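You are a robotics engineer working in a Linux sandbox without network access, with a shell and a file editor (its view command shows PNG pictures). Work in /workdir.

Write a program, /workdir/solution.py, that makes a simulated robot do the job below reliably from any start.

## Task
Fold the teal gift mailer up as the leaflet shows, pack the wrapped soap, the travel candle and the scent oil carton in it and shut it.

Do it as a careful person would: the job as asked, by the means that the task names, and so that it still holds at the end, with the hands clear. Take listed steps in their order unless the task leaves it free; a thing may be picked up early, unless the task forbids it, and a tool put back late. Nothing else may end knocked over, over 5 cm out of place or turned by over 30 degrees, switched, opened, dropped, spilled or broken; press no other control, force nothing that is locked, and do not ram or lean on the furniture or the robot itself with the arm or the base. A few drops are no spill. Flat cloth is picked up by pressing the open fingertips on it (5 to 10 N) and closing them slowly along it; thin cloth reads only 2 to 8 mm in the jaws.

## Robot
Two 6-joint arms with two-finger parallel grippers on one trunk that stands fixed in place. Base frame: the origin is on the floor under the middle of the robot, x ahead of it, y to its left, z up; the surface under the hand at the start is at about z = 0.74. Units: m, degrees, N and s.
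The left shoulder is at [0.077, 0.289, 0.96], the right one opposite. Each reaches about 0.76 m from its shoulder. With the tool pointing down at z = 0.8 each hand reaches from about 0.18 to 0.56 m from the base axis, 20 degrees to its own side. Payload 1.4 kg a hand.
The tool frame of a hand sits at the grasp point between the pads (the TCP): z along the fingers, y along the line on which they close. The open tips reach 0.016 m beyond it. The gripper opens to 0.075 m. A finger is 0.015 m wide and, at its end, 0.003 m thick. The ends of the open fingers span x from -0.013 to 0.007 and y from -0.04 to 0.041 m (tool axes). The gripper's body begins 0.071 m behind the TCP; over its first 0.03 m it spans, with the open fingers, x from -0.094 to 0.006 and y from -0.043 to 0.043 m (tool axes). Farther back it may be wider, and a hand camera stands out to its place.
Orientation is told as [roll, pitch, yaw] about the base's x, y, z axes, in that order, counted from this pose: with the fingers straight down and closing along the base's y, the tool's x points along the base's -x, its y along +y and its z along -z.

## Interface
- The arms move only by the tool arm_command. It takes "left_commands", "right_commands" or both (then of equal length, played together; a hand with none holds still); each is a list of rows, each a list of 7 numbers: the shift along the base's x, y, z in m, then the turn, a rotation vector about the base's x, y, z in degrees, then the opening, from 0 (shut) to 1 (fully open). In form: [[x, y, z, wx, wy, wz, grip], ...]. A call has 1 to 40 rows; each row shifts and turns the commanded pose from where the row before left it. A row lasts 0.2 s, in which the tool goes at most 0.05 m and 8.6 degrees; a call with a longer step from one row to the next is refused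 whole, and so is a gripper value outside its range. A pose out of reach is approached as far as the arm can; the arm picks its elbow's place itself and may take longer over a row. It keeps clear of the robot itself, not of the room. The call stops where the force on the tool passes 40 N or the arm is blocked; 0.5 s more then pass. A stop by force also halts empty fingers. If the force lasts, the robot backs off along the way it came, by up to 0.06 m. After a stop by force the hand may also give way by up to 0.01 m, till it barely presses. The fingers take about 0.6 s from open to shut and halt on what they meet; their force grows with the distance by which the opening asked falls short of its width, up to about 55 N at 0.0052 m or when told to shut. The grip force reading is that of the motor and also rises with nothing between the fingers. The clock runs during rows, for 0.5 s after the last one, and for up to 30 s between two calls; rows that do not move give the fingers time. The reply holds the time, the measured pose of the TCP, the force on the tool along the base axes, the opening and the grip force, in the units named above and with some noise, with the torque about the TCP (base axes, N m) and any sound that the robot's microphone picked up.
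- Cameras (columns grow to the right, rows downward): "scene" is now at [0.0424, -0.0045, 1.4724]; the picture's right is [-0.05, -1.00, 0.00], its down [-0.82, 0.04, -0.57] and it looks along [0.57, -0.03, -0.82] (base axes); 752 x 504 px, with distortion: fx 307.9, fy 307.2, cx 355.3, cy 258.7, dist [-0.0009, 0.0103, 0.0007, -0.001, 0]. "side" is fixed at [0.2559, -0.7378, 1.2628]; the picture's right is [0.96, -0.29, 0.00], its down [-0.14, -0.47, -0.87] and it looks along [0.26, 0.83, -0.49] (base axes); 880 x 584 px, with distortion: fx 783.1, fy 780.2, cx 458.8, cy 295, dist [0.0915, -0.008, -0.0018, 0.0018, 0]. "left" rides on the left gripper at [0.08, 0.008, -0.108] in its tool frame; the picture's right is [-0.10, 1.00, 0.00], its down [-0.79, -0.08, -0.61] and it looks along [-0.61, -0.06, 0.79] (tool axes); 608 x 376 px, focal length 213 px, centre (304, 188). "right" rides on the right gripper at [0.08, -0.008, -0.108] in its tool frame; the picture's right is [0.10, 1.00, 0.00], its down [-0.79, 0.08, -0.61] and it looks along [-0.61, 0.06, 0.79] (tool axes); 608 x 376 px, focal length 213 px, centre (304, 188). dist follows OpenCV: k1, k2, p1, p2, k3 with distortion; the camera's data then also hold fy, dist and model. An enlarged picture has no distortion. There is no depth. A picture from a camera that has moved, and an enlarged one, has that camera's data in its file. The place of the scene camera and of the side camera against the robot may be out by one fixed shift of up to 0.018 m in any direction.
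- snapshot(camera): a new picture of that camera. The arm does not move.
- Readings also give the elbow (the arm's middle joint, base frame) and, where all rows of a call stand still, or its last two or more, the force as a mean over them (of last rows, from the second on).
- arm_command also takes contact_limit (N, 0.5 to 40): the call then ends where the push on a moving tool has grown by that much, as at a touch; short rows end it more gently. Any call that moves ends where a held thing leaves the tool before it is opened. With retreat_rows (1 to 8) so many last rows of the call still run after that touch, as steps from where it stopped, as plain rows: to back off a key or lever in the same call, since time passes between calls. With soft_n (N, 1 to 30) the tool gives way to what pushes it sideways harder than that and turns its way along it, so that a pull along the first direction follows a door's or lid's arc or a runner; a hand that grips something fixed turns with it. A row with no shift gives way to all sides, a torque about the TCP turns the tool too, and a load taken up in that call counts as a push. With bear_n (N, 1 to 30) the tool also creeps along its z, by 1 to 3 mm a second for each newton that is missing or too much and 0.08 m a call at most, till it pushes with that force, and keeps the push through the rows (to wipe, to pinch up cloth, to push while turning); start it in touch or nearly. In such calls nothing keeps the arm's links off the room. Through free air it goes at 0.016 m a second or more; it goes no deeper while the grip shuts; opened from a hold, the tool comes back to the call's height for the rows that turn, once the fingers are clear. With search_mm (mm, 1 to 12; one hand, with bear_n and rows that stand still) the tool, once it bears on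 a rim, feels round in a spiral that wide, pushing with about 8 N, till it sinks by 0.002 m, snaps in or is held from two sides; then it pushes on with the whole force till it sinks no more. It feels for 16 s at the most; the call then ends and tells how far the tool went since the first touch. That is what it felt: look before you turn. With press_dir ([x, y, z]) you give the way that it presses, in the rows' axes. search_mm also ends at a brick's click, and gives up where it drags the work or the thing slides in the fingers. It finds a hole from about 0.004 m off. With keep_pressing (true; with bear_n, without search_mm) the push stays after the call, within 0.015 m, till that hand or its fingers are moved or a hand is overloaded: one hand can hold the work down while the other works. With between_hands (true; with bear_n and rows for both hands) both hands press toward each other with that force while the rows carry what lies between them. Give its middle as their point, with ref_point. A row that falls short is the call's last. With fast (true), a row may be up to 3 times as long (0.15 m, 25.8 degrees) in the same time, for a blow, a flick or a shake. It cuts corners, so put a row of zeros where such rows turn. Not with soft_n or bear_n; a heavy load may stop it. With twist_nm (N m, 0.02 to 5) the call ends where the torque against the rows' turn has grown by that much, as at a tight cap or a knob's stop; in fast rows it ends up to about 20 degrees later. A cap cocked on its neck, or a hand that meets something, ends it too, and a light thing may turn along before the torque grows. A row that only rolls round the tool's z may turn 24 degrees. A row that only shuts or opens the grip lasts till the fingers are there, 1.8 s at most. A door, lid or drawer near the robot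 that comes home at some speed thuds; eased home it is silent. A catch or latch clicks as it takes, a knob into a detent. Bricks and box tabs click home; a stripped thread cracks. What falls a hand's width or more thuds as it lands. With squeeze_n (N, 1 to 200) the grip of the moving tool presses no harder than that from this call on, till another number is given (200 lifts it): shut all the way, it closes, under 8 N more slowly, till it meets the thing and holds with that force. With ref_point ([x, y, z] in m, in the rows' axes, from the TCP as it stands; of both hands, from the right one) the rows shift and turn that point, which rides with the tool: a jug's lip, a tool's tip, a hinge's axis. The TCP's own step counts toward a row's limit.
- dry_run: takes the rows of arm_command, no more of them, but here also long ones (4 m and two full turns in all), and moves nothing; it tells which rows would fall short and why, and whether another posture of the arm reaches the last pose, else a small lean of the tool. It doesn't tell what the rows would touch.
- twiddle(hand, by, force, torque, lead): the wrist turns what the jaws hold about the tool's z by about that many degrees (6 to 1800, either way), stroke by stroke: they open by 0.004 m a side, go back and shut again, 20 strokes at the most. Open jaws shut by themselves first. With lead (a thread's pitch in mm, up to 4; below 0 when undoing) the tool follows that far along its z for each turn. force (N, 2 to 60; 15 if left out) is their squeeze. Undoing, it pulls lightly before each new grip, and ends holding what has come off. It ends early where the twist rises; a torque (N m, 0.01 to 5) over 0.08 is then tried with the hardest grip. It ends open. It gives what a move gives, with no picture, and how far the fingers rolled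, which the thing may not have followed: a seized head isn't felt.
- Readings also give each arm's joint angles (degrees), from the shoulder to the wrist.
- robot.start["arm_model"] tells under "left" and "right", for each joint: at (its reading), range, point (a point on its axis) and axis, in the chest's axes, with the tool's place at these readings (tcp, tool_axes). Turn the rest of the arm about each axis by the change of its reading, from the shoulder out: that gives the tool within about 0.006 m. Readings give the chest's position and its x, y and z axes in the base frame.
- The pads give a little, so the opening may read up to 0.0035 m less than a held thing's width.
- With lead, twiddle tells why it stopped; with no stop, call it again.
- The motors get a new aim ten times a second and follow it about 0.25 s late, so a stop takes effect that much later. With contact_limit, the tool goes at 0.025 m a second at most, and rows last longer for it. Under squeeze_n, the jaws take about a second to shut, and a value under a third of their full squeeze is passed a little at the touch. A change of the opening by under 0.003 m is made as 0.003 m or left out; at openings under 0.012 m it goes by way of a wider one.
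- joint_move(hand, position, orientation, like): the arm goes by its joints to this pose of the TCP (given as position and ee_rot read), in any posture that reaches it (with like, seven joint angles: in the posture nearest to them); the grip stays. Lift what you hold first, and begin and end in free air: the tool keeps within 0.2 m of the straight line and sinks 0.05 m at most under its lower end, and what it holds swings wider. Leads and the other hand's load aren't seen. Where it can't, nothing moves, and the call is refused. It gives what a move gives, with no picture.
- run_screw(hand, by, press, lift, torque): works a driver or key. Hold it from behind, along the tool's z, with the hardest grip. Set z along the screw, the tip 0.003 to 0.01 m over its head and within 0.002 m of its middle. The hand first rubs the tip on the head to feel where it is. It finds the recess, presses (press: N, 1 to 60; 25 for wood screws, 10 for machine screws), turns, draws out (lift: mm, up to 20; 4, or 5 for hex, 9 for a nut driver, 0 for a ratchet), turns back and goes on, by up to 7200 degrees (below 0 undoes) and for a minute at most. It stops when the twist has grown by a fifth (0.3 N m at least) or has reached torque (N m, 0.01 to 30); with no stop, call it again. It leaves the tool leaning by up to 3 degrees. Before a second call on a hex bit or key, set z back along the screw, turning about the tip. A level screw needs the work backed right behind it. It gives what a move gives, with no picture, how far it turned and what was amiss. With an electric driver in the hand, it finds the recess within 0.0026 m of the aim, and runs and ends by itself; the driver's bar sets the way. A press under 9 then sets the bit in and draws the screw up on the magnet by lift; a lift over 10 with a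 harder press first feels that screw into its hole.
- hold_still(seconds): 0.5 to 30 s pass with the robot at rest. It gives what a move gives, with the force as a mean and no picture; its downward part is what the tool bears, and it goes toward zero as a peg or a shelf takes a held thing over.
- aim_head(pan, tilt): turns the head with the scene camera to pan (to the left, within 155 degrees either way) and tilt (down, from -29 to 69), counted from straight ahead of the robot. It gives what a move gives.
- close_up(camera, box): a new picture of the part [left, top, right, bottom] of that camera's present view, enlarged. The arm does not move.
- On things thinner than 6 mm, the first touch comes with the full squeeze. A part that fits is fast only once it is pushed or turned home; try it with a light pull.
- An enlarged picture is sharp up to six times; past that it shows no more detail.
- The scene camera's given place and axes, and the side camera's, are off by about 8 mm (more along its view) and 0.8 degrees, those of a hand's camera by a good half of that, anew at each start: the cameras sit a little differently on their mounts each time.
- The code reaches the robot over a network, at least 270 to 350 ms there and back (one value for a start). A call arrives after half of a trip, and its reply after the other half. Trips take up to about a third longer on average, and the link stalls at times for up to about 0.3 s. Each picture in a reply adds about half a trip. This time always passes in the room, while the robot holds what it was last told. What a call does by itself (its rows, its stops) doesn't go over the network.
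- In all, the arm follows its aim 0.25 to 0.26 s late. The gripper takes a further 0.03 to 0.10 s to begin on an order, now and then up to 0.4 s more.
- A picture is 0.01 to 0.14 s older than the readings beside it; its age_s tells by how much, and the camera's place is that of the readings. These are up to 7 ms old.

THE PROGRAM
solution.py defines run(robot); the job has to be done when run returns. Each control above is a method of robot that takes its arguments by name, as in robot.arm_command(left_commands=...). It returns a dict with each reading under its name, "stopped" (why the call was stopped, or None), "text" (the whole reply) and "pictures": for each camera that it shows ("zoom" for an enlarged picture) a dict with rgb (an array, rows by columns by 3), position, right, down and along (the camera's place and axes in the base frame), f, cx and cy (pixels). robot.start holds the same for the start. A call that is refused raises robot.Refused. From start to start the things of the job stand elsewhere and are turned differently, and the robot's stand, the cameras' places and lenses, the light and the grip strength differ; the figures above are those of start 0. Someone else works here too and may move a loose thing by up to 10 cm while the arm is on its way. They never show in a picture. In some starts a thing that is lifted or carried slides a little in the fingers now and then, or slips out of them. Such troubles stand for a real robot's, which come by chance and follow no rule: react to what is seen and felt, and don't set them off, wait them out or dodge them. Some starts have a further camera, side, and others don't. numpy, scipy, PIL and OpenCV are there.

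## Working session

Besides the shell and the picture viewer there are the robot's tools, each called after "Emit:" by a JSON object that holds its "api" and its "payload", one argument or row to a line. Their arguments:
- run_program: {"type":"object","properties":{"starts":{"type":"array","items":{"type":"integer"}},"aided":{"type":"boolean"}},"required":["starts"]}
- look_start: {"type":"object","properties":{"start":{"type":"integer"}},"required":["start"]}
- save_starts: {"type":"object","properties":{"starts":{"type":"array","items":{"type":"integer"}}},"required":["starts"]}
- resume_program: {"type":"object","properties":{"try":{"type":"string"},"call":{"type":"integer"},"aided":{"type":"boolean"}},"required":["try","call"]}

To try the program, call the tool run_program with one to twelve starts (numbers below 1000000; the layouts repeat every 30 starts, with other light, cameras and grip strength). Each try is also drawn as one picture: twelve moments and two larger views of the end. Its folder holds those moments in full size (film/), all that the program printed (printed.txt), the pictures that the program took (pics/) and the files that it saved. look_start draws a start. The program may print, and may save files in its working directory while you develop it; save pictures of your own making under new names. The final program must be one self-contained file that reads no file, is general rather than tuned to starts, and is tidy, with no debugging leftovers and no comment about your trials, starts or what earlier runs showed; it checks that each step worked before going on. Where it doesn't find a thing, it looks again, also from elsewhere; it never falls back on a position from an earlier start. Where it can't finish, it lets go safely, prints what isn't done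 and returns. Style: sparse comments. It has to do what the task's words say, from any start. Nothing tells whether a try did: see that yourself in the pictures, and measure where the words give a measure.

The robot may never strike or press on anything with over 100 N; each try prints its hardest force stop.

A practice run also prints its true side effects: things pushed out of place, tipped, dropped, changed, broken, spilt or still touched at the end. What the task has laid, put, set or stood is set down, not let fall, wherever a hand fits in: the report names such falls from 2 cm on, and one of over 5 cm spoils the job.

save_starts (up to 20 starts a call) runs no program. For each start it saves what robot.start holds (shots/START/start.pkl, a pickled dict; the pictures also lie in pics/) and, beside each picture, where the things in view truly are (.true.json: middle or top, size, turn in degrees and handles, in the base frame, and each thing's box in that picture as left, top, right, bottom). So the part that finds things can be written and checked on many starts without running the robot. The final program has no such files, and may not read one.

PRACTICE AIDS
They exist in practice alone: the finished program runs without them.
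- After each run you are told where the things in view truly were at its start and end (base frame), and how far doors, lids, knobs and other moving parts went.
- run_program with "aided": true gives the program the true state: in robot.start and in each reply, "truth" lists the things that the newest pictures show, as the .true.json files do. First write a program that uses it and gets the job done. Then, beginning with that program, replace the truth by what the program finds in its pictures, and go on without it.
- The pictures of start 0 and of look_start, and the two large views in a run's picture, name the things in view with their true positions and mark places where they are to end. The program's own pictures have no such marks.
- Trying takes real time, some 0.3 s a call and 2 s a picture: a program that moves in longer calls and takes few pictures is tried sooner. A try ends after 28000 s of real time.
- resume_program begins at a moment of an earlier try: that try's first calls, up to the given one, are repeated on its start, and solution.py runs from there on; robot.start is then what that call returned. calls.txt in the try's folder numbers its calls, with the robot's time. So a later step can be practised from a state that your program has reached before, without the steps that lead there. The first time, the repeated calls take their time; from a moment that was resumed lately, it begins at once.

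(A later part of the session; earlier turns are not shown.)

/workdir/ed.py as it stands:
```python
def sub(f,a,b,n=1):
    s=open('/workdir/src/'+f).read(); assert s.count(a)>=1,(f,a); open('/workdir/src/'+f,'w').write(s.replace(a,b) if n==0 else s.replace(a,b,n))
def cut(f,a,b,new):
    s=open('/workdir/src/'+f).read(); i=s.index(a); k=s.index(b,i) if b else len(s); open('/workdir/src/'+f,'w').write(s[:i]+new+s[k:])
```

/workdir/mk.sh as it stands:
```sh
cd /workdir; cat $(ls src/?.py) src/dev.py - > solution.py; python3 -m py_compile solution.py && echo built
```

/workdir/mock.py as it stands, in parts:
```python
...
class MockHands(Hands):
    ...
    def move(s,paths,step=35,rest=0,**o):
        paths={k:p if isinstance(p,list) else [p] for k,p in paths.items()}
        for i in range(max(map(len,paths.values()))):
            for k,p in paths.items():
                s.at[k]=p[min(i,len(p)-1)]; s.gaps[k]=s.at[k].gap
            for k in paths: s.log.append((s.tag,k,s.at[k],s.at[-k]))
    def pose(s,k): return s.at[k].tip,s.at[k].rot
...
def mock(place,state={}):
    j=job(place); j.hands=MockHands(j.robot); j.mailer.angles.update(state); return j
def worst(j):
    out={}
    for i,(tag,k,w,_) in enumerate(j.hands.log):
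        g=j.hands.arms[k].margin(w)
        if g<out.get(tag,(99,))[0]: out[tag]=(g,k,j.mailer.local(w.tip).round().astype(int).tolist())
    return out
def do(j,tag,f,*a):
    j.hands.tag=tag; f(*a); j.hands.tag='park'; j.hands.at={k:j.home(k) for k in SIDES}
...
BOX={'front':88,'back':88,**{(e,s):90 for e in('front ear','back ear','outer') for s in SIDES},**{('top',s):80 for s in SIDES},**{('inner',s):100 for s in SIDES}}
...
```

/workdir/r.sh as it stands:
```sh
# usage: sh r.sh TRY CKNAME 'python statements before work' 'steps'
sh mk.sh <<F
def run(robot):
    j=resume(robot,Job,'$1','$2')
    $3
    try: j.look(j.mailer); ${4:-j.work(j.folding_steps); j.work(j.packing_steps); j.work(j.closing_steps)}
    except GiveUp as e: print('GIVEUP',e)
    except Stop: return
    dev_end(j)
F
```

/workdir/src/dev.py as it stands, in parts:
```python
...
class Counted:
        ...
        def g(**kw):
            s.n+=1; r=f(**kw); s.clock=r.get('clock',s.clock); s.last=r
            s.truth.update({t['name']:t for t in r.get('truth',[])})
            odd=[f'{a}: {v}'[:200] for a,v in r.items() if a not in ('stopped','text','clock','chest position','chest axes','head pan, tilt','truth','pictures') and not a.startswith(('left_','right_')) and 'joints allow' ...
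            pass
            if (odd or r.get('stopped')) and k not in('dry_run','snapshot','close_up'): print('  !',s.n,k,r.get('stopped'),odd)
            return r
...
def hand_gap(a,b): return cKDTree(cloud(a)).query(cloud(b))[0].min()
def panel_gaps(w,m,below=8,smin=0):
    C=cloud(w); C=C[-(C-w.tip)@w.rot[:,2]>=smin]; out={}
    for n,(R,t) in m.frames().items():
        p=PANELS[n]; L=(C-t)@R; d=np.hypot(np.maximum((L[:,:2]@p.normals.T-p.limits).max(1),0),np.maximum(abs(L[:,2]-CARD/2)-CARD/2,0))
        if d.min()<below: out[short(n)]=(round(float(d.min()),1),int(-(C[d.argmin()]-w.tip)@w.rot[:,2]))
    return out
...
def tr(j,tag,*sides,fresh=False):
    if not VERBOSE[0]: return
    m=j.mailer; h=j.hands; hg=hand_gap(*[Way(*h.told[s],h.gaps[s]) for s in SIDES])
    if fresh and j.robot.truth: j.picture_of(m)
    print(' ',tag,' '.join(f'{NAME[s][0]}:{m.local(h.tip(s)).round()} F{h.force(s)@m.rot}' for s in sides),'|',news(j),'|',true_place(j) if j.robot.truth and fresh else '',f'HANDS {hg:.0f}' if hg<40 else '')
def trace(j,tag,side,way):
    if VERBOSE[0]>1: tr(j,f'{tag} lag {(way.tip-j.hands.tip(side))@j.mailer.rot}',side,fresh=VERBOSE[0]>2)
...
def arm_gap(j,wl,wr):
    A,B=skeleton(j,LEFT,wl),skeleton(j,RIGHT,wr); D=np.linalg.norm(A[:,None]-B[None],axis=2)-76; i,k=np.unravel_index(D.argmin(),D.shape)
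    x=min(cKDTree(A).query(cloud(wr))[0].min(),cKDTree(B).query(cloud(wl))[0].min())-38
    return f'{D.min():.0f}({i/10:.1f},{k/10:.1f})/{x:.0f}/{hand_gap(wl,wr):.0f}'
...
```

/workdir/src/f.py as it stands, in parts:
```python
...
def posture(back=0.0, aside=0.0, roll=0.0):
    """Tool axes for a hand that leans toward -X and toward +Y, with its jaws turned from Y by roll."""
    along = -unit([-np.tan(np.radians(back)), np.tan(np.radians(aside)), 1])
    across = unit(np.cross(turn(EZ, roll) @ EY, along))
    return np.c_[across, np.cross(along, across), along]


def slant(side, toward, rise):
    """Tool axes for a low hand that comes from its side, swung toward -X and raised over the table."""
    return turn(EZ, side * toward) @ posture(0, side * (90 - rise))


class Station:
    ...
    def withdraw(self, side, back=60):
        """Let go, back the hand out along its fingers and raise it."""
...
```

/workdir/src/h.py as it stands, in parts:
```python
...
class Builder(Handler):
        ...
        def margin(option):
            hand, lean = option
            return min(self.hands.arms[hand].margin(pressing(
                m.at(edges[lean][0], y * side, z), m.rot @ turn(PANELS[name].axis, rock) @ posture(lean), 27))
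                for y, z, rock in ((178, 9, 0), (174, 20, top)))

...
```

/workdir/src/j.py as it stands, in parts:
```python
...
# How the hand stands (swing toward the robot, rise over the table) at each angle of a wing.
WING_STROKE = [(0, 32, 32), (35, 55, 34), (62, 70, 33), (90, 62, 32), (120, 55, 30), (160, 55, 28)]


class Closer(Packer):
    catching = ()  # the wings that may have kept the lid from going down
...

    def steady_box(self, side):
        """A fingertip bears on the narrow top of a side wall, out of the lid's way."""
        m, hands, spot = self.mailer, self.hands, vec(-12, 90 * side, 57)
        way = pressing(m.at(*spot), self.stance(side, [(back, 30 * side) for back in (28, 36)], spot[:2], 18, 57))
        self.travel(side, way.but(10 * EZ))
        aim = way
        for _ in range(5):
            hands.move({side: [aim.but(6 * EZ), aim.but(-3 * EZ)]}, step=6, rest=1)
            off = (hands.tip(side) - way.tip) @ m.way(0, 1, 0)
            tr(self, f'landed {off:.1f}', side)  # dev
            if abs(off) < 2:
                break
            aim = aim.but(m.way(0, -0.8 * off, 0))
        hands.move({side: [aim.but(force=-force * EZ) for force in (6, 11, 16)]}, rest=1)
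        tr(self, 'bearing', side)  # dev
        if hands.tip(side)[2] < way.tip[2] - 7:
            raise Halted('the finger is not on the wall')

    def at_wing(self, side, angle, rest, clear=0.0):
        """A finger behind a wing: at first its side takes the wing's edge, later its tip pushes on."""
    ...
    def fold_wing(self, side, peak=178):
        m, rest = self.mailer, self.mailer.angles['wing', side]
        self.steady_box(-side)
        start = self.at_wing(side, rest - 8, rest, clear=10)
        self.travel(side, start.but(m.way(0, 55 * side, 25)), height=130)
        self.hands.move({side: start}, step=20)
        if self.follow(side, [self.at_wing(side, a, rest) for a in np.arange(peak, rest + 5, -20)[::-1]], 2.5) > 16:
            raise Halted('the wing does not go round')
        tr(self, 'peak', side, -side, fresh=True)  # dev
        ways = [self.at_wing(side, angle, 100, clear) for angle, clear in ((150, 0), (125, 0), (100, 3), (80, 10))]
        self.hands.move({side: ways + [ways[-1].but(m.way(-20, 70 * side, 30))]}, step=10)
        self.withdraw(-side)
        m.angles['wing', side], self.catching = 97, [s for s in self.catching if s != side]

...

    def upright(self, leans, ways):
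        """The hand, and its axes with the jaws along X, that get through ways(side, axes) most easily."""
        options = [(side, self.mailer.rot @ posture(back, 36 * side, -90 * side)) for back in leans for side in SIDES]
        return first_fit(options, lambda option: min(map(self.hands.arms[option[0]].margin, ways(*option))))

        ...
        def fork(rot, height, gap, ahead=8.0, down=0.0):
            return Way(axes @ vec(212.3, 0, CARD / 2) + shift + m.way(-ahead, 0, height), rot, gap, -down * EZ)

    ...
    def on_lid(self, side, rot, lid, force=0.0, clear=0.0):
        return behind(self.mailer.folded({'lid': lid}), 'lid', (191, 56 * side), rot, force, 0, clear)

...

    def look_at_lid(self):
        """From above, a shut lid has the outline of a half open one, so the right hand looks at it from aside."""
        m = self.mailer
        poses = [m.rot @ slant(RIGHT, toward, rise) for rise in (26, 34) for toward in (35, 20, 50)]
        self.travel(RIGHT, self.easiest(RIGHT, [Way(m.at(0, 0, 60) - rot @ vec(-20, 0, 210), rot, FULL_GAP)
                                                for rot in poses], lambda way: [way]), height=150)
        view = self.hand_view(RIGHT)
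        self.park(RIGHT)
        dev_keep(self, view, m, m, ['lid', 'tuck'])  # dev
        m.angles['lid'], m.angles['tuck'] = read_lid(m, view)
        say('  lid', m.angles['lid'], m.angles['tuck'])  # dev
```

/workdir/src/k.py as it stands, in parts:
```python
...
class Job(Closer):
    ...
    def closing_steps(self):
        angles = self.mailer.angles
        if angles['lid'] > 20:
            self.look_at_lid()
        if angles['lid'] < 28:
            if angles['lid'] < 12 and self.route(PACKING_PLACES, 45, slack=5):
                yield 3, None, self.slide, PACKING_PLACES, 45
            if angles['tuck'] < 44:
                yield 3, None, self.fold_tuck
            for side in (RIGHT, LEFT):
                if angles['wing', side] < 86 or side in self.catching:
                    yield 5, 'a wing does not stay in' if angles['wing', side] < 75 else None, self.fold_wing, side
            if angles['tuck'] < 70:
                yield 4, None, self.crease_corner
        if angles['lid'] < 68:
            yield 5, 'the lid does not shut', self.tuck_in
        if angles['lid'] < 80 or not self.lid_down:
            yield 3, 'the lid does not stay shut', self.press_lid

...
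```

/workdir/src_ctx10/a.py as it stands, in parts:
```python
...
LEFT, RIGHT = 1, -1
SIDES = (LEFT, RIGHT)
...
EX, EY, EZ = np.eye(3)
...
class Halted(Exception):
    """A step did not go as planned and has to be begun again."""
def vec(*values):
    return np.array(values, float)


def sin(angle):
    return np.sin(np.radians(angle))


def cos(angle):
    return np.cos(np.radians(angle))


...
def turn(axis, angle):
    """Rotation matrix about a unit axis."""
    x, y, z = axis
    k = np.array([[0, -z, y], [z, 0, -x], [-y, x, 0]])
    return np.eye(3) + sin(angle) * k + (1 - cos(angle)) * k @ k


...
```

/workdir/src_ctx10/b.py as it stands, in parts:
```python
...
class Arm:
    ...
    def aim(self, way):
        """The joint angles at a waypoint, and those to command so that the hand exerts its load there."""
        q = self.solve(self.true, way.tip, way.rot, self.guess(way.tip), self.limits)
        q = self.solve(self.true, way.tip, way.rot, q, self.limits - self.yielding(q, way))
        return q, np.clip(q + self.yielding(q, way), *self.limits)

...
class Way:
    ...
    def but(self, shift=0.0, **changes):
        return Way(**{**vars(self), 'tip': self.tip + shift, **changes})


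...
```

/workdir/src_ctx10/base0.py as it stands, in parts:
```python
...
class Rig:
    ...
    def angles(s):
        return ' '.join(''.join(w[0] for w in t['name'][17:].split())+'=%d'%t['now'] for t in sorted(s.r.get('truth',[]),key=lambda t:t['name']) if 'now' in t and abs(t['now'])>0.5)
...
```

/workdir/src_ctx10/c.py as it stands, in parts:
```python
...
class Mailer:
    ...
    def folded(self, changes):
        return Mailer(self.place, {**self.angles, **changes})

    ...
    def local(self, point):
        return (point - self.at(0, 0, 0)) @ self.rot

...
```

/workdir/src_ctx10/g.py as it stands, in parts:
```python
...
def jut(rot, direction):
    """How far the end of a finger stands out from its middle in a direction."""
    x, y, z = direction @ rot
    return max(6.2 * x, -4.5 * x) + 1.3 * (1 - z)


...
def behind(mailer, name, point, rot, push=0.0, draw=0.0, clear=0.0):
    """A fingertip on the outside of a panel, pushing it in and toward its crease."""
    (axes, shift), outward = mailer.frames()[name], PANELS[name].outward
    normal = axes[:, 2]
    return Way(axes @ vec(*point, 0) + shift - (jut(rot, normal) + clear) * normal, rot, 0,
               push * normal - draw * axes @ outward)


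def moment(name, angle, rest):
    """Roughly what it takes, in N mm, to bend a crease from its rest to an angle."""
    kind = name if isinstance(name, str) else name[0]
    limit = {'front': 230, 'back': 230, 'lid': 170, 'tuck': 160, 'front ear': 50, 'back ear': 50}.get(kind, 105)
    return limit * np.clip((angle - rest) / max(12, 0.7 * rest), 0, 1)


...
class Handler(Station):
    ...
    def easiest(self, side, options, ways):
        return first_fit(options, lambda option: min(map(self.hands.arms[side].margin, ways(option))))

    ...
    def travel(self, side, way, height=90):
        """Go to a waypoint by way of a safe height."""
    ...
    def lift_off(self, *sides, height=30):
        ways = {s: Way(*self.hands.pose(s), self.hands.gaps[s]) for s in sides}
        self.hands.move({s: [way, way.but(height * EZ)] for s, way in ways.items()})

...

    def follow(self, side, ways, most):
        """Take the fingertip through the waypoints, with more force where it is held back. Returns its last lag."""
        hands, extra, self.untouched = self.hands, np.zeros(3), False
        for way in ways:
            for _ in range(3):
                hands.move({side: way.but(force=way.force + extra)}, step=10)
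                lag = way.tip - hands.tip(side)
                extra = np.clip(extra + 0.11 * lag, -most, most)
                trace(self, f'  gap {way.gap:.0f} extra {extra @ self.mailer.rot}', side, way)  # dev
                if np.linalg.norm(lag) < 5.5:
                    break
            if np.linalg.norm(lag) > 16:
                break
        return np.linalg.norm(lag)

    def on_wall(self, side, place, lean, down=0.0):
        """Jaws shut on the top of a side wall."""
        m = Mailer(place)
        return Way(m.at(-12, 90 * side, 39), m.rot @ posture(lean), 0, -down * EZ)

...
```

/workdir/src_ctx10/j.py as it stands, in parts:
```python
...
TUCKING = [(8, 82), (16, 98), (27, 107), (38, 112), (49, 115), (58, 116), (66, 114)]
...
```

```bash
cd /workdir && cp -r src src_ctx11 && grep -n 'follow(' src/*.py | cut -c1-60 && python3 - <<'E'
from ed import *
cut('g.py',"    def follow(self, side, ways, most):","    def on_wall(",'''    def follow(self, paths, most):
        """Take fingertips through their waypoints, with more force where they are held back. Returns the last lag."""
        hands, extra, self.untouched = self.hands, {s: np.zeros(3) for s in paths}, False
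        for ways in zip(*paths.values()):
            for _ in range(3):
                hands.move({s: way.but(force=way.force + extra[s]) for s, way in zip(paths, ways)}, step=10)
                lags = {s: way.tip - hands.tip(s) for s, way in zip(paths, ways)}
                extra = {s: np.clip(extra[s] + 0.11 * lags[s], -most, most) for s in paths}
                for s, way in zip(paths, ways): trace(self, f'  extra {extra[s] @ self.mailer.rot}', s, way)  # dev
                lag = max(map(np.linalg.norm, lags.values()))
                if lag < 5.5:
                    break
            if lag > 16:
                break
        return lag

''')
sub('j.py',"if self.follow(side, [self.at_wing(side, a, rest) for a in np.arange(peak, rest + 5, -20)[::-1]], 2.5) > 16:","if self.follow({side: [self.at_wing(side, a, rest) for a in np.arange(peak, rest + 5, -20)[::-1]]}, 2.5) > 16:")
cut('j.py',"    def upright(self, leans, ways):","    def look_at_lid(",'''    def on_lid(self, rot, lid, force=0.0, clear=0.0):
        """The left fingertip on the lid. It bears toward the hinge too, so that the box stays in place."""
        return behind(self.mailer.folded({'lid': lid}), 'lid', (171, 0), rot, force, 0.2 * force * sin(2 * lid), clear)

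    def reach_over_lid(self, lid):
        """Bring the left fingertip behind the lid, and return the hand's axes."""
        rot = self.easiest(LEFT, [self.mailer.rot @ posture(back, 40, -90) for back in (4, 9, 15)], lambda rot: [
            self.on_lid(rot, lid, 0, 26).but(80 * EZ), self.on_lid(rot, 91, 16)])
        self.travel(LEFT, self.on_lid(rot, lid, 0, 26), height=200)
        return rot

    def felt_lid(self):
        """The lid's angle, by the fingertip that lies on it."""
        tip, rot = self.hands.pose(LEFT)
        x, _, z = self.mailer.local(tip - 1.3 * jut(rot, -EZ) * EZ) - vec(56, 0, 56)
        return np.degrees(np.arctan2(-x, z))

    def before_tuck(self, lid, tuck, rest, clear=0.0):
        """The right fingertip on the tuck flap, right opposite the left one."""
        m, push = self.mailer, moment('tuck', tuck, rest) / 40
        return behind(m.folded({'lid': lid, 'tuck': tuck}), 'tuck', (np.interp(lid, (60, 74), (247, 239)), 0),
                      m.rot @ slant(RIGHT, 58, 36), push, 0.25 * push * (tuck < 100), clear)

    def press_home(self, rot):
        self.hands.move({LEFT: [self.on_lid(rot, 91, force) for force in (8, 13, 18)]}, step=8, rest=1)
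        tr(self, f'pressed {self.felt_lid():.1f}', LEFT, fresh=True)  # dev
        self.lid_down = self.felt_lid() > 85
        self.withdraw(LEFT)
        self.mailer.angles.update(lid=90, tuck=88)

    def tuck_in(self):
        """The left hand brings the lid down. The right one steadies the box, then guides the tuck flap past the front wall."""
        m, hands, first, rest = self.mailer, self.hands, self.mailer.angles['lid'], self.mailer.angles['tuck']
        if first < 35:
            self.steady_box(RIGHT)
        rot = self.reach_over_lid(first)
        if self.follow({LEFT: [self.on_lid(rot, lid, moment('lid', lid, first) / 58)
                               for lid in np.arange(52, min(first, 47), -18)[::-1]]}, 3) > 16:
            self.catching = SIDES
            raise Halted('the lid does not go down')
        tr(self, f'half {self.felt_lid():.0f}', LEFT, fresh=True)  # dev
        if first < 35:
            self.withdraw(RIGHT)
        start = self.before_tuck(self.felt_lid(), rest, rest, 14)
        self.travel(RIGHT, start.but(m.way(-5, -50, 15)), height=130)
        hands.move({RIGHT: start}, step=15)
        tr(self, f'ready {self.felt_lid():.0f}', LEFT, RIGHT, fresh=True)  # dev
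        steps = [(52, tuck) for tuck in np.arange(116, rest + 8, -18)[::-1]] + [(59, 116), (66, 114), (73, 108)]
        self.follow({LEFT: [self.on_lid(rot, lid, np.interp(tuck, (85, 116), (1.5, 3.6))) for lid, tuck in steps],
                     RIGHT: [self.before_tuck(lid, tuck, rest) for lid, tuck in steps]}, 2.5)
        free = self.before_tuck(73, 100, 100, 16)
        hands.move({RIGHT: [free, free.but(m.way(0, -130, 50))]}, step=15)
        tr(self, f'let go {self.felt_lid():.0f}', LEFT, RIGHT, fresh=True)  # dev
        self.press_home(rot)

    def press_lid(self):
        self.press_home(self.reach_over_lid(self.mailer.angles['lid']))

''')
sub('k.py',"""            if angles['tuck'] < 70:
                yield 4, None, self.crease_corner
""","")
E
cat > t22.py <<'E'
from mock import *
import off
for p in ((400,56,1),(410,85,0),(428,183,1),(440,60,0),(395,120,8)):
    j=mock(p,{**BOX,('wing',1):96,('wing',-1):96,'tuck':56,'lid':-5}); m=j.mailer; do(j,'in',j.tuck_in); do(j,'pr',j.press_lid); g={}
    for tag,k,w,o in j.hands.log:
        wl,wr=(w,o) if k==1 else (o,w); d=hand_gap(wl,wr)
        if d<g.get(tag,(999,))[0]: g[tag]=(round(d),arm_gap(j,wl,wr),j.mailer.local(wl.tip).round(),j.mailer.local(wr.tip).round())
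    print(p,{k:(round(v[0]),*v[1:]) for k,v in worst(j).items()},g['in'])
E
python3 t22.py; sh r.sh 063_start6 tuck_in1 "VERBOSE[0]=3; TRIES[0]=2" "j.work(j.closing_steps)"
```

```text
src/g.py:117:    def follow(self, side, ways, most):
src/j.py:45:        if self.follow(side, [self.at_wing(side,
src/j.py:109:        self.follow(side, [fork(rot, 12, 40, do
src/j.py:148:        if self.follow(side, [self.on_lid(side,
src/j.py:158:        self.follow(-side, [self.before_tuck(-s
src/j.py:163:        self.follow(side, [self.on_lid(side, ro
(400, 56, 1) {'in': (8, -1, [-66, 0, 66]), 'pr': (16, 1, [-143, 407, 200])} (41, '93(4.9,3.0)/56/41', array([ 2.,  0., 88.]), array([-42.,  -0.,  70.]))
(410, 85, 0) {'in': (11, -1, [-66, 0, 66]), 'pr': (16, 1, [-160, 375, 200])} (41, '92(4.9,3.0)/56/41', array([ 2.,  0., 88.]), array([-42.,   0.,  70.]))
(428, 183, 1) {'in': (8, -1, [-66, 0, 66]), 'pr': (16, 1, [-173, 280, 200])} (41, '92(4.9,3.0)/56/41', array([ 2., -0., 88.]), array([-42.,   0.,  70.]))
(440, 60, 0) {'in': (16, -1, [-66, 0, 66]), 'pr': (16, 1, [-190, 400, 200])} (41, '93(4.9,3.0)/56/41', array([ 2.,  0., 88.]), array([-42.,   0.,  70.]))
(395, 120, 8) {'in': (5, -1, [-66, 0, 66]), 'pr': (16, 1, [-96, 357, 200])} (41, '93(4.9,3.0)/56/41', array([ 2.,  0., 88.]), array([-42.,  -0.,  70.]))
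built
```

```bash
cd /workdir && python3 - <<'E'
from ed import *
sub('j.py',"free = self.before_tuck(73, 100, 100, 16)","free = self.before_tuck(73, 108, 108).but(m.way(-20, 0, 12))")
E
sh r.sh 063_start6 tuck_in1 "VERBOSE[0]=3; TRIES[0]=2" "j.work(j.closing_steps)"
```

```text
built
```

Emit:
{"api": "resume_program", "payload": {
  "try": "063_start6",
  "call": 428,
  "aided": true
}}

```text
start 6: the program ran to its end; ended at 1124 s after 105 calls; force stops 0; side effects: none; picture: runs/073_start6/film.png
truly, at the start (base frame, m): teal gift mailer middle [0.383, 0.332, 0.741], turned -63.0 degrees; wrapped soap middle [0.345, -0.182, 0.759], turned -21.0 degrees; teal gift mailer inside top [0.387, 0.334, 0.743], turned -63.0 degrees; travel candle middle [0.384, -0.101, 0.761], turned -24.0 degrees; scent oil carton middle [0.412, -0.02, 0.761], turned -29.0 degrees; teal gift mailer front wall middle [0.311, 0.295, 0.741], turned to 0.0 degrees (shut 90.0, open 0.0); teal gift mailer right front ear middle [0.363, 0.194, 0.741], turned to -0.0 degrees (shut 90.0, open 0.0); teal gift mailer right outer wall middle [0.438, 0.224, 0.741], turned to -0.0 degrees (shut 90.0, open 0.0); teal gift mailer right wall top middle [0.452, 0.197, 0.741], turned to 0.0 degrees (shut 90.0, open 0.0); teal gift mailer back wall middle [0.456, 0.369, 0.741], turned to -0.0 degrees (shut 90.0, open 0.0); teal gift mailer left front ear middle [0.261, 0.397, 0.741], turned to -0.0 degrees (shut 90.0, open 0.0); teal gift mailer right back ear middle [0.506, 0.267, 0.741], turned to 0.0 degrees (shut 90.0, open 0.0); teal gift mailer right inner wall middle [0.466, 0.17, 0.741], turned to 0.0 degrees (shut 90.0, open 0.0); teal gift mailer left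 outer wall middle [0.329, 0.44, 0.741], turned to -0.0 degrees (shut 90.0, open 0.0); teal gift mailer left wall top middle [0.315, 0.467, 0.741], turned to 0.0 degrees (shut 90.0, open 0.0); teal gift mailer left back ear middle [0.404, 0.469, 0.741], turned to 0.0 degrees (shut 90.0, open 0.0)
truly, at the end (base frame, m): teal gift mailer middle [0.36, 0.174, 0.741], turned -69.0 degrees; wrapped soap middle [0.379, 0.134, 0.753], turned 23.0 degrees; teal gift mailer inside top [0.364, 0.176, 0.743], turned -69.0 degrees; travel candle middle [0.376, 0.194, 0.755], turned -38.0 degrees; scent oil carton middle [0.344, 0.227, 0.755], turned 21.0 degrees; teal gift mailer left lid wing middle [0.347, 0.257, 0.841], turned to 90.7 degrees (shut 90.0, open 0.0); teal gift mailer left wall top middle [0.329, 0.259, 0.797], turned to 85.6 degrees (shut 90.0, open 0.0); teal gift mailer left outer wall middle [0.327, 0.262, 0.769], turned to 89.5 degrees (shut 90.0, open 0.0); teal gift mailer left inner wall middle [0.33, 0.255, 0.77], turned to 93.7 degrees (shut 90.0, open 0.0); teal gift mailer left front ear middle [0.3, 0.248, 0.768], turned to 89.5 degrees (shut 90.0, open 0.0); teal gift mailer tuck flap middle [0.357, 0.173, 0.903], turned to 52.9 degrees (shut 90.0, open 0.0); teal gift mailer lid middle [0.394, 0.187, 0.846], turned to 17.5 degrees (shut 90.0, open 0.0); teal gift mailer front wall middle [0.31, 0.155, 0.769], turned to 89.7 degrees (shut 90.0, open 0.0); teal gift mailer back wall middle [0.41, 0.193, 0.769], turned to 91.3 degrees (shut 90.0, open 0.0); teal gift mailer right lid wing middle [0.404, 0.105, 0.841], turned to 94.2 degrees (shut 90.0, open 0.0); teal gift mailer right wall top middle [0.392, 0.09, 0.797], turned to 83.7 degrees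 (shut 90.0, open 0.0)
truly, parts that move: teal gift mailer front wall turns from 90 (shut) to 0 (open) degrees: 0 at the start, 0 to 89.7 on the way, 89.7 at the end; teal gift mailer right front ear turns from 90 (shut) to 0 (open) degrees: -0 at the start, -0 to 89.5 on the way, 89.5 at the end; teal gift mailer right outer wall turns from 90 (shut) to 0 (open) degrees: -0 at the start, -0 to 89.5 on the way, 89.5 at the end; teal gift mailer right wall top turns from 90 (shut) to 0 (open) degrees: 0 at the start, 0 to 83.7 on the way, 83.7 at the end; teal gift mailer back wall turns from 90 (shut) to 0 (open) degrees: -0 at the start, -0 to 91.4 on the way, 91.3 at the end; teal gift mailer left front ear turns from 90 (shut) to 0 (open) degrees: -0 at the start, -0 to 89.5 on the way, 89.5 at the end; teal gift mailer right back ear turns from 90 (shut) to 0 (open) degrees: 0 at the start, 0 to 89.5 on the way, 89.5 at the end; teal gift mailer right inner wall turns from 90 (shut) to 0 (open) degrees: 0 at the start, 0 to 95.5 on the way, 95.5 at the end
 [-2.5  0.7 -1.3] lag [-4.2 -0.3 -4.6] r:[-35.   0.  83.] F[ 1.4  1.4 -1.8] |  | [382. 181.  17.] 
    extra [ 1.9 -0.   2.5] lag [-0.1 -0.6  5.9] l:[ 7.  1. 88.] F[-0.2  0.8  1.9] |  | [382. 181.  17.] 
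    extra [-2.5  0.7 -1.7] lag [-3.2  0.3 -3.9] r:[-36.  -0.  82.] F[ 1.7  1.7 -2.7] |  | [382. 181.  17.] 
    extra [ 1.8 -0.1  2.5] lag [-0.1 -0.9  6. ] l:[ 7.  1. 88.] F[-0.3  0.7  1.9] | lid=21 Rwi=93 | [382. 181.  17.] 
    extra [-2.5  0.9 -1.9] lag [-2.9  1.4 -1.2] r:[-36.  -1.  80.] F[ 1.4  1.5 -2.7] |  | [382. 181.  17.] 
    extra [ 1.3 -0.1  2.5] lag [-4.6  0.4  3. ] l:[ 7. -0. 85.] F[-0.1  0.6  1.4] | lid=20 | [385. 181.  18.] 
    extra [-2.5  1.  -2. ] lag [-4.4  1.2 -1.3] r:[-38.  -1.  71.] F[ 1.1  1.4 -1.8] |  | [385. 181.  18.] 
    extra [ 1.  -0.1  2.5] lag [-3.2 -0.2  3.7] l:[ 6.  0. 84.] F[-0.7  0.7  1.4] |  | [385. 181.  19.] 
    extra [-2.5  1.3 -2.1] lag [-4.9  2.8 -0.5] r:[-37.  -3.  71.] F[ 0.9  1.3 -1.8] |  | [385. 181.  19.] 
    extra [ 0.7 -0.1  2.5] lag [-2.5  0.2  4.1] l:[ 5. -0. 84.] F[-1.   0.8  1.6] |  | [385. 181.  19.] 
    extra [-2.5  1.6 -1.8] lag [-2.5  2.9  2.7] r:[-40.  -3.  67.] F[ 0.6  0.7 -1.2] |  | [385. 181.  19.] 
    extra [-0.  -0.   2.5] lag [-6.5  0.4  0.2] l:[ 5. -0. 81.] F[-1.   0.4  0.8] | lid=21 | [385. 181.  19.] 
    extra [-2.5  1.5 -2.2] lag [-2.9 -0.5 -3.7] r:[-44.   1.  66.] F[ 1.5  1.9 -2.2] |  | [385. 181.  19.] 
    extra [-0.7  0.1  2.5] lag [-6.5  0.9  0.1] l:[ 5. -1. 81.] F[-1.8  0.5  1. ] |  | [385. 181.  19.] 
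    extra [-2.5  1.5 -2.5] lag [-2.7 -0.1 -2.7] r:[-44.   0.  65.] F[ 1.5  2.  -2.6] |  | [385. 181.  19.] 
    extra [-1.3  0.2  2.5] lag [-4.9  0.8  0.5] l:[ 4. -1. 81.] F[-2.1  0.6  0.8] | lid=23 Rwi=94 | [384. 181.  19.] HANDS 37
    extra [-2.5  1.7 -2.4] lag [-1.9  1.8  0.3] r:[-45.  -2.  62.] F[ 1.3  1.7 -2.6] |  | [384. 181.  19.] HANDS 37
  let go 72 l:[-1. -0. 80.] F[-1.4  0.2  0.5] r:[ -67. -128.  123.] F[-2.3 -2.2  2.2] | lid=19 | [378. 179.  19.] 
  pressed 104.7 l:[-14.  13.  43.] F[ -2.    0.5 -10.8] | back=91 lid=21 | [361. 175.  20.] 
  look 525 [377.5 202.9  18.4] 0.17/37 lid=90 tuck=88 | off [17.5 28.9 -2.6] back 88!=91 lid 90!=18 tuck 88!=53 Lto 80!=86 Lin 100!=94 Rto 80!=84
  look 527 [376.3 201.5  20.7] 0.35/76 lid=34 | off [16.3 27.5 -0.3] back 88!=91 lid 34!=18 tuck 87!=53 Lto 80!=86 Lin 100!=94 Rto 80!=84
  look 529 [350.8 192.   20.7] 0.70/211 lid=21 tuck=55 | off [-9.2 18.  -0.3] back 88!=91 lid 21!=18 Lto 80!=86 Lin 100!=94 Rto 80!=84
  lid 20.0 60.0
```

```bash
cd /workdir && head -c 3500 runs/073_start6/printed.txt | cut -c1-170
```

```text
  look 429 [418.6 200.7   1.5] 0.74/259 front=88 back=88 lid=-4 tuck=53 Lfrea=90 Lbaea=90 Lou=90 Lto=80 Lin=100 Lwi=90 Rfrea=90 Rbaea=90 Rou=90 Rto=80 Rin=100 Rwi=96 | of
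== tuck_in1 call 429 t=0
  landed -0.2 r:[-10. -90.  62.] F[ 0.5  1.  -1.6] | front=90 back=89 lid=-6 tuck=54 Lfrea=90 Lbaea=90 Lou=90 Lto=86 Lin=94 Lwi=91 Rfrea=90 Rbaea=90 Rou=90 Rto=84 Rin=96 
  bearing r:[-11. -85.  63.] F[ -0.5  -1.  -15.5] |  |  
    extra [-0.2  0.2  0.4] lag [-1.8  2.   3.8] l:[ 65.  -2. 114.] F[-1.1  0.7  1.9] | back=91 lid=8 tuck=55 | [428. 183.   1.] 
    extra [1.2 0.1 1.4] lag [12.8 -0.9  8.7] l:[ 31.   1. 108.] F[-1.9  0.6  1.3] | lid=18 | [420. 185.   5.] 
    extra [2. 0. 2.] lag [ 6.8 -0.7  6.2] l:[ 37.   1. 111.] F[-0.9  0.3  1.8] | lid=15 | [420. 185.   6.] 
    extra [2.  0.1 2.2] lag [0.8 0.6 1.8] l:[ 43.  -1. 115.] F[-0.9  0.3  1.7] | lid=12 | [420. 185.   6.] 
    extra [0.9 0.3 1.8] lag [-10.    1.7  -3.8] l:[ 37.  -2. 115.] F[-1.1  0.3  0.3] | lid=17 | [420. 185.   6.] 
    extra [0.7 0.5 1.7] lag [-2.1  1.8 -0.7] l:[ 29.  -2. 112.] F[-1.7  0.7  0.3] | lid=21 | [420. 185.   6.] 
    extra [-0.9  0.6  1. ] lag [-15.    1.4  -6.7] l:[ 26.  -1. 106.] F[-1.9  0.4 -1.5] | lid=25 | [420. 185.   6.] 
    extra [-2.4  0.9  0.4] lag [-13.6   1.9  -5.7] l:[ 25.  -2. 105.] F[-3.8  0.9 -1.6] | lid=26 | [420. 185.   6.] 
    extra [-2.9  0.9  0.2] lag [-4.3  0.8 -2. ] l:[ 16.  -1. 102.] F[-4.4  0.9 -2.1] | lid=36 | [416. 185.   8.] 
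  half 45 l:[ 16.  -1. 102.] F[-4.4  0.9 -2.1] |  | [416. 185.   8.] 
  ready 64 l:[-10.   3.  94.] F[-1.4 -0.2 -2.3] r:[-71.   0. 111.] F[ 0.7  0.7 -0.6] | lid=20 tuck=54 | [376. 181.  13.] 
    extra [ 1.3 -0.1  1. ] lag [11.9 -0.5  9.3] l:[-0.  0. 90.] F[0.1 0.7 1.6] | lid=17 | [376. 181.  13.] 
    extra [0.1 0.5 0.6] lag [0.5 4.9 5.3] r:[-57.  -5. 106.] F[ 1.   1.1 -1.2] |  | [376. 181.  13.] 
    extra [ 1.2 -0.1  1.6] lag [-1.3 -0.3  4.8] l:[13.  0. 95.] F[-0.   0.6  1.8] | lid=16 | [376. 181.  13.] 
    extra [-0.1  0.5  0.5] lag [-1.5 -0.4 -1.1] r:[-55.   0. 113.] F[ 0.4  0.7 -0.3] |  | [376. 181.  13.] 
    extra [1.  0.1 1.9] lag [-1.4  2.   3.6] l:[13. -2. 96.] F[-0.3  1.   2.6] |  | [376. 181.  13.] 
    extra [-1.   1.3  0.7] lag [-8.1  7.   2.4] r:[-44.  -7. 100.] F[ 0.8  0.7 -0.6] |  | [376. 181.  13.] 
    extra [0.8 0.3 2.2] lag [-1.9  1.4  2.6] l:[13. -1. 97.] F[-0.5  0.9  2.6] |  | [376. 181.  13.] 
    extra [-1.6  1.4  0.7] lag [-5.6  1.4 -0.3] r:[-46.  -1. 103.] F[-0.7 -0.4  0.3] |  | [376. 181.  13.] 
    extra [0.6 0.4 2.4] lag [-2.   0.8  1.7] l:[13. -1. 98.] F[-0.5  0.9  2.1] |  | [376. 181.  13.] 
    extra [-1.7  1.3  0.8] lag [-0.9 -1.6  0.6] r:[-51.   2. 102.] F[-0.7 -0.4  0.2] |  | [376. 181.  13.] 
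    extra [1.1 0.5 2.5] lag [4.9 1.4 2.7] l:[ 6. -1. 97.] F[-0.1  0.7  1.6] | back=90 lid=14 | [376. 181.  13.] HANDS 33
    extra [-2.4  0.9 -0.6] lag [ -6.5  -3.1 -12. ] r:[-38.   3. 107.] F[ 2.1  2.  -1.9] |  | [376. 181.  13.] HANDS 33
    extra [1.4 0.6 2.5] lag [2.5 1.  2.5] l:[ 9. -1. 97.] F[-0.   1.   1.7] | tuck=56 | [376. 181.  13.] 
    extra [-2.4  1.3  0.2] lag [0.5 3.9 6.7] r:[-45.  -4.  88.] F[ 0.7  0.6 -1.2] |  | [376. 181.  13.] 
    extra [1.4 0.7 2.5] lag [-0.4  0.6  1.1] l:[12. -1. 98.] F[0.1 0.9 1.2] |  | [376. 181.  13.] 
    extra [-2.5  1.4  0.3] lag [-2.7  0.5  1.4] r:[-42.  -0.  93.] F[-0.2 -0.2  0.2] |  | [376. 181.  13.] 
    extra [1.8 0.6 2.5] lag [ 4.  -1.   4.4] l:[ 7.  1. 95.] F[-0.4  0.8  1.2] | tuck=5
```

```bash
cd /workdir && cp src_ctx11/g.py src/g.py && python3 - <<'E'
from ed import *
sub('j.py',"if self.follow({side: [self.at_wing(side, a, rest) for a in np.arange(peak, rest + 5, -20)[::-1]]}, 2.5) > 16:","if self.follow(side, [self.at_wing(side, a, rest) for a in np.arange(peak, rest + 5, -20)[::-1]], 2.5) > 16:")
cut('j.py',"    def on_lid(self, rot, lid","    def look_at_lid(",'''    def fork(self, name, shape, point, lean, gap, push=0.0, draw=0.0):
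        """The open left hand, its jaws along X: the near fingertip on the tuck flap, or the far one on the lid."""
        rot = shape.rot @ turn(EY, -lean) @ posture(0, 42, -90)
        way = behind(shape, name, (point, -22), rot, push, draw)
        middle = (gap / 2 + 1.5) * rot[:, 1] * (1 if name == 'tuck' else -1)
        return way.but(middle, gap=gap, moment=np.cross(way.force, middle))

    def on_tuck_face(self, lid, tuck):
        """A fingertip bends the tuck flap in and draws the lid down by it."""
        m, reach = self.mailer, 31
        push = moment('tuck', tuck, m.angles['tuck']) / reach
        pull = (moment('lid', lid, m.angles['lid']) - push * (104 * cos(tuck) + reach)) / (104 * sin(tuck))
        return self.fork('tuck', m.folded({'lid': lid, 'tuck': tuck}), 212.3 + reach,
                         np.interp(lid, (0, 55), (15, 33)), np.interp(lid, (0, 55, 70), (56, 46, 42)), push, -pull)

    def on_lid(self, lid, force=0.0):
        return self.fork('lid', self.mailer.folded({'lid': lid}), 178, np.interp(lid, (72, 80), (30, 8)),
                         np.interp(lid, (72, 80), (48, 64)), force)

    def press_home(self):
        m, hands = self.mailer, self.hands
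        hands.move({LEFT: [self.on_lid(91, force) for force in (8, 13, 18)]}, step=8, rest=1)
        tr(self, f'pressed {hands.tip(LEFT)[2] - self.on_lid(91).tip[2]:.1f}', LEFT, RIGHT, fresh=True)  # dev
        self.lid_down = hands.tip(LEFT)[2] < self.on_lid(84).tip[2]
        self.lift_off(LEFT, height=70)
        m.angles.update(lid=90, tuck=88)

    def tuck_in(self):
        """Bring the lid down with the tuck flap bent in, so that it passes inside the front wall."""
        m, first, rest = self.mailer, self.mailer.angles['lid'], self.mailer.angles['tuck']
        self.steady_box(RIGHT, 21)
        start = self.on_tuck_face(first, rest)
        self.travel(LEFT, start.but(14 * EZ), height=210)
        steps = [(min(first, 50), tuck) for tuck in np.arange(100, rest + 4, -15)[::-1]]
        if self.follow(LEFT, [self.on_tuck_face(*step) for step in steps + [s for s in TUCKING if s[0] > first]], 3) > 16:
            self.catching = SIDES
            raise Halted('the lid does not go down')
        self.hands.move({LEFT: [self.on_lid(lid, force) for lid, force in ((72, 4), (76, 5), (80, 6))]}, step=6, rest=1)
        tr(self, 'taken over', LEFT, RIGHT, fresh=True)  # dev
        self.press_home()
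        self.withdraw(RIGHT)

    def press_lid(self):
        self.travel(LEFT, self.on_lid(80).but(35 * EZ), height=150)
        self.press_home()

''')
sub('j.py',"def steady_box(self, side):","def steady_box(self, side, force=16):")
sub('j.py',"[aim.but(force=-force * EZ) for force in (6, 11, 16)]","[aim.but(force=-share * force * EZ) for share in (0.35, 0.7, 1)]")
sub('j.py',"spot[:2], 18, 57))","spot[:2], force + 2, 57))")
sub('j.py',"(160, 55, 28)]\n","(160, 55, 28)]\n# The angles of the lid and the tuck flap on the way down.\nTUCKING = [(10, 104), (22, 107), (34, 110), (46, 114), (56, 118), (63, 118), (70, 113)]\n")
E
cat > t22.py <<'E'
from mock import *
import off
for p in ((400,56,1),(410,85,0),(428,183,1),(440,60,0),(395,120,8)):
    j=mock(p,{**BOX,('wing',1):96,('wing',-1):96,'tuck':56,'lid':-5}); m=j.mailer; do(j,'in',j.tuck_in); do(j,'pr',j.press_lid); g={}
    for tag,k,w,o in j.hands.log:
        wl,wr=(w,o) if k==1 else (o,w); d=hand_gap(wl,wr)
        if d<g.get(tag,(999,))[0]: g[tag]=(round(d),arm_gap(j,wl,wr),j.mailer.local(wl.tip).round(),j.mailer.local(wr.tip).round())
    print(p,{k:(round(v[0]),*v[1:]) for k,v in worst(j).items()},g['in'])
j=mock((410,85,0),{**BOX,('wing',1):96,('wing',-1):96,'tuck':56,'lid':-5}); m=j.mailer
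def tips(w): return [m.local(w.tip+s*(w.gap/2+1.5)*w.rot[:,1]).round() for s in (-1,1)]
for L,T in [(-5,56),(-5,70),(-5,85),(-5,100)]+TUCKING:
    w=j.on_tuck_face(L,T); print(L,T,*tips(w),w.force,round(j.hands.arms[1].margin(w)),panel_gaps(w,m.folded({'lid':L,'tuck':T}),12))
for L,T in [(72,103),(76,100),(80,97),(91,88)]:
    w=j.on_lid(L,5); print(L,T,*tips(w),round(j.hands.arms[1].margin(w)),panel_gaps(w,m.folded({'lid':L,'tuck':T}),12))
E
python3 t22.py
```

```text
(400, 56, 1) {'in': (5, -1, [-12, -90, 60]), 'pr': (21, 1, [-143, 407, 180])} (46, '105(4.9,4.9)/66/46', array([-46., -22.,  58.]), array([-12., -90.,  60.]))
(410, 85, 0) {'in': (8, -1, [-12, -90, 60]), 'pr': (21, 1, [-160, 375, 180])} (46, '105(4.9,4.9)/66/46', array([-46., -22.,  58.]), array([-12., -90.,  60.]))
(428, 183, 1) {'in': (14, 1, [-173, 260, 210]), 'pr': (21, 1, [-173, 280, 180])} (46, '105(4.9,4.9)/66/46', array([-46., -22.,  58.]), array([-12., -90.,  60.]))
(440, 60, 0) {'in': (14, 1, [-190, 380, 210]), 'pr': (21, 1, [-190, 400, 180])} (46, '105(4.9,4.9)/66/46', array([-46., -22.,  58.]), array([-12., -90.,  60.]))
(395, 120, 8) {'in': (14, 1, [-99, 337, 210]), 'pr': (21, 1, [-96, 357, 180])} (46, '105(4.9,4.9)/66/46', array([-46., -22.,  58.]), array([-12., -90.,  60.]))
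-5 56 [ 48. -22. 182.] [105. -22. 198.] [-0.  0. -0.] 50 {'tuck': (0.0, 0)}
-5 70 [ 43. -22. 177.] [100. -22. 192.] [ 0.3  0.  -2.2] 50 {'tuck': (0.0, 0)}
-5 85 [ 39. -22. 170.] [ 96. -22. 186.] [ 0.7  0.  -4. ] 50 {'tuck': (0.0, 0)}
-5 100 [ 37. -22. 163.] [ 94. -22. 178.] [ 0.9  0.  -5.1] 50 {'tuck': (0.0, 0)}
10 104 [ 11. -22. 152.] [ 65. -22. 170.] [ 0.6  0.  -5.3] 52 {'tuck': (0.0, 0)}
22 107 [ -8. -22. 139.] [ 43. -22. 160.] [ 1.8  0.  -5.1] 51 {'tuck': (0.0, 0)}
34 110 [-22. -22. 123.] [ 25. -22. 146.] [ 2.8  0.  -4.7] 42 {'tuck': (0.0, 0)}
46 114 [-32. -22. 103.] [ 12. -22. 129.] [ 3.9  0.  -4.2] 35 {'tuck': (0.0, 0)}
56 118 [-37. -22.  87.] [  4. -22. 113.] [ 4.7  0.  -3.5] 30 {'lid': (11.1, 0), 'tuck': (0.0, 0)}
63 118 [-39. -22.  75.] [ -0. -22. 101.] [ 5.1  0.  -2.9] 29 {'lid': (7.6, 2), 'tuck': (0.0, 0)}
70 113 [-44. -22.  64.] [ -6. -22.  88.] [ 5.2  0.  -2.2] 27 {'front': (11.0, 12), 'lid': (0.7, 0), 'tuck': (0.0, 3)}
72 103 [-52. -22.  58.] [ -8. -22.  84.] 26 {'front': (2.0, 9), 'lid': (0.0, 2), 'tuck': (1.5, 2)}
76 100 [-65. -22.  61.] [ -9. -22.  80.] 33 {'front': (4.3, 0), 'lid': (0.0, 0)}
80 97 [-77. -22.  66.] [-11. -22.  76.] 42 {'lid': (0.0, 0)}
91 88 [-80. -22.  53.] [-13. -22.  63.] 41 {'lid': (0.0, 0)}
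```

```bash
cd /workdir && python3 - <<'E'
from ed import *
sub('j.py',"""np.interp(lid, (72, 80), (30, 8)),
                         np.interp(lid, (72, 80), (48, 64)), force)""","""np.interp(lid, (71, 77), (24, 6)),
                         np.interp(lid, (71, 77), (43, 64)), force)""")
sub('j.py',"        self.hands.move({LEFT: [self.on_lid(lid, force) for lid, force in ((72, 4), (76, 5), (80, 6))]}, step=6, rest=1)\n        tr(self, 'taken over', LEFT, RIGHT, fresh=True)  # dev\n",
"""        for lid, force in ((71, 4), (74, 5), (77, 6)):
            self.hands.move({LEFT: self.on_lid(lid, force)}, step=6, rest=1)
            tr(self, f'over {lid}', LEFT, RIGHT, fresh=True)  # dev
""")
E
sh r.sh 063_start6 tuck_in1 "VERBOSE[0]=3; TRIES[0]=2" "j.work(j.closing_steps)"
```

```text
built
```

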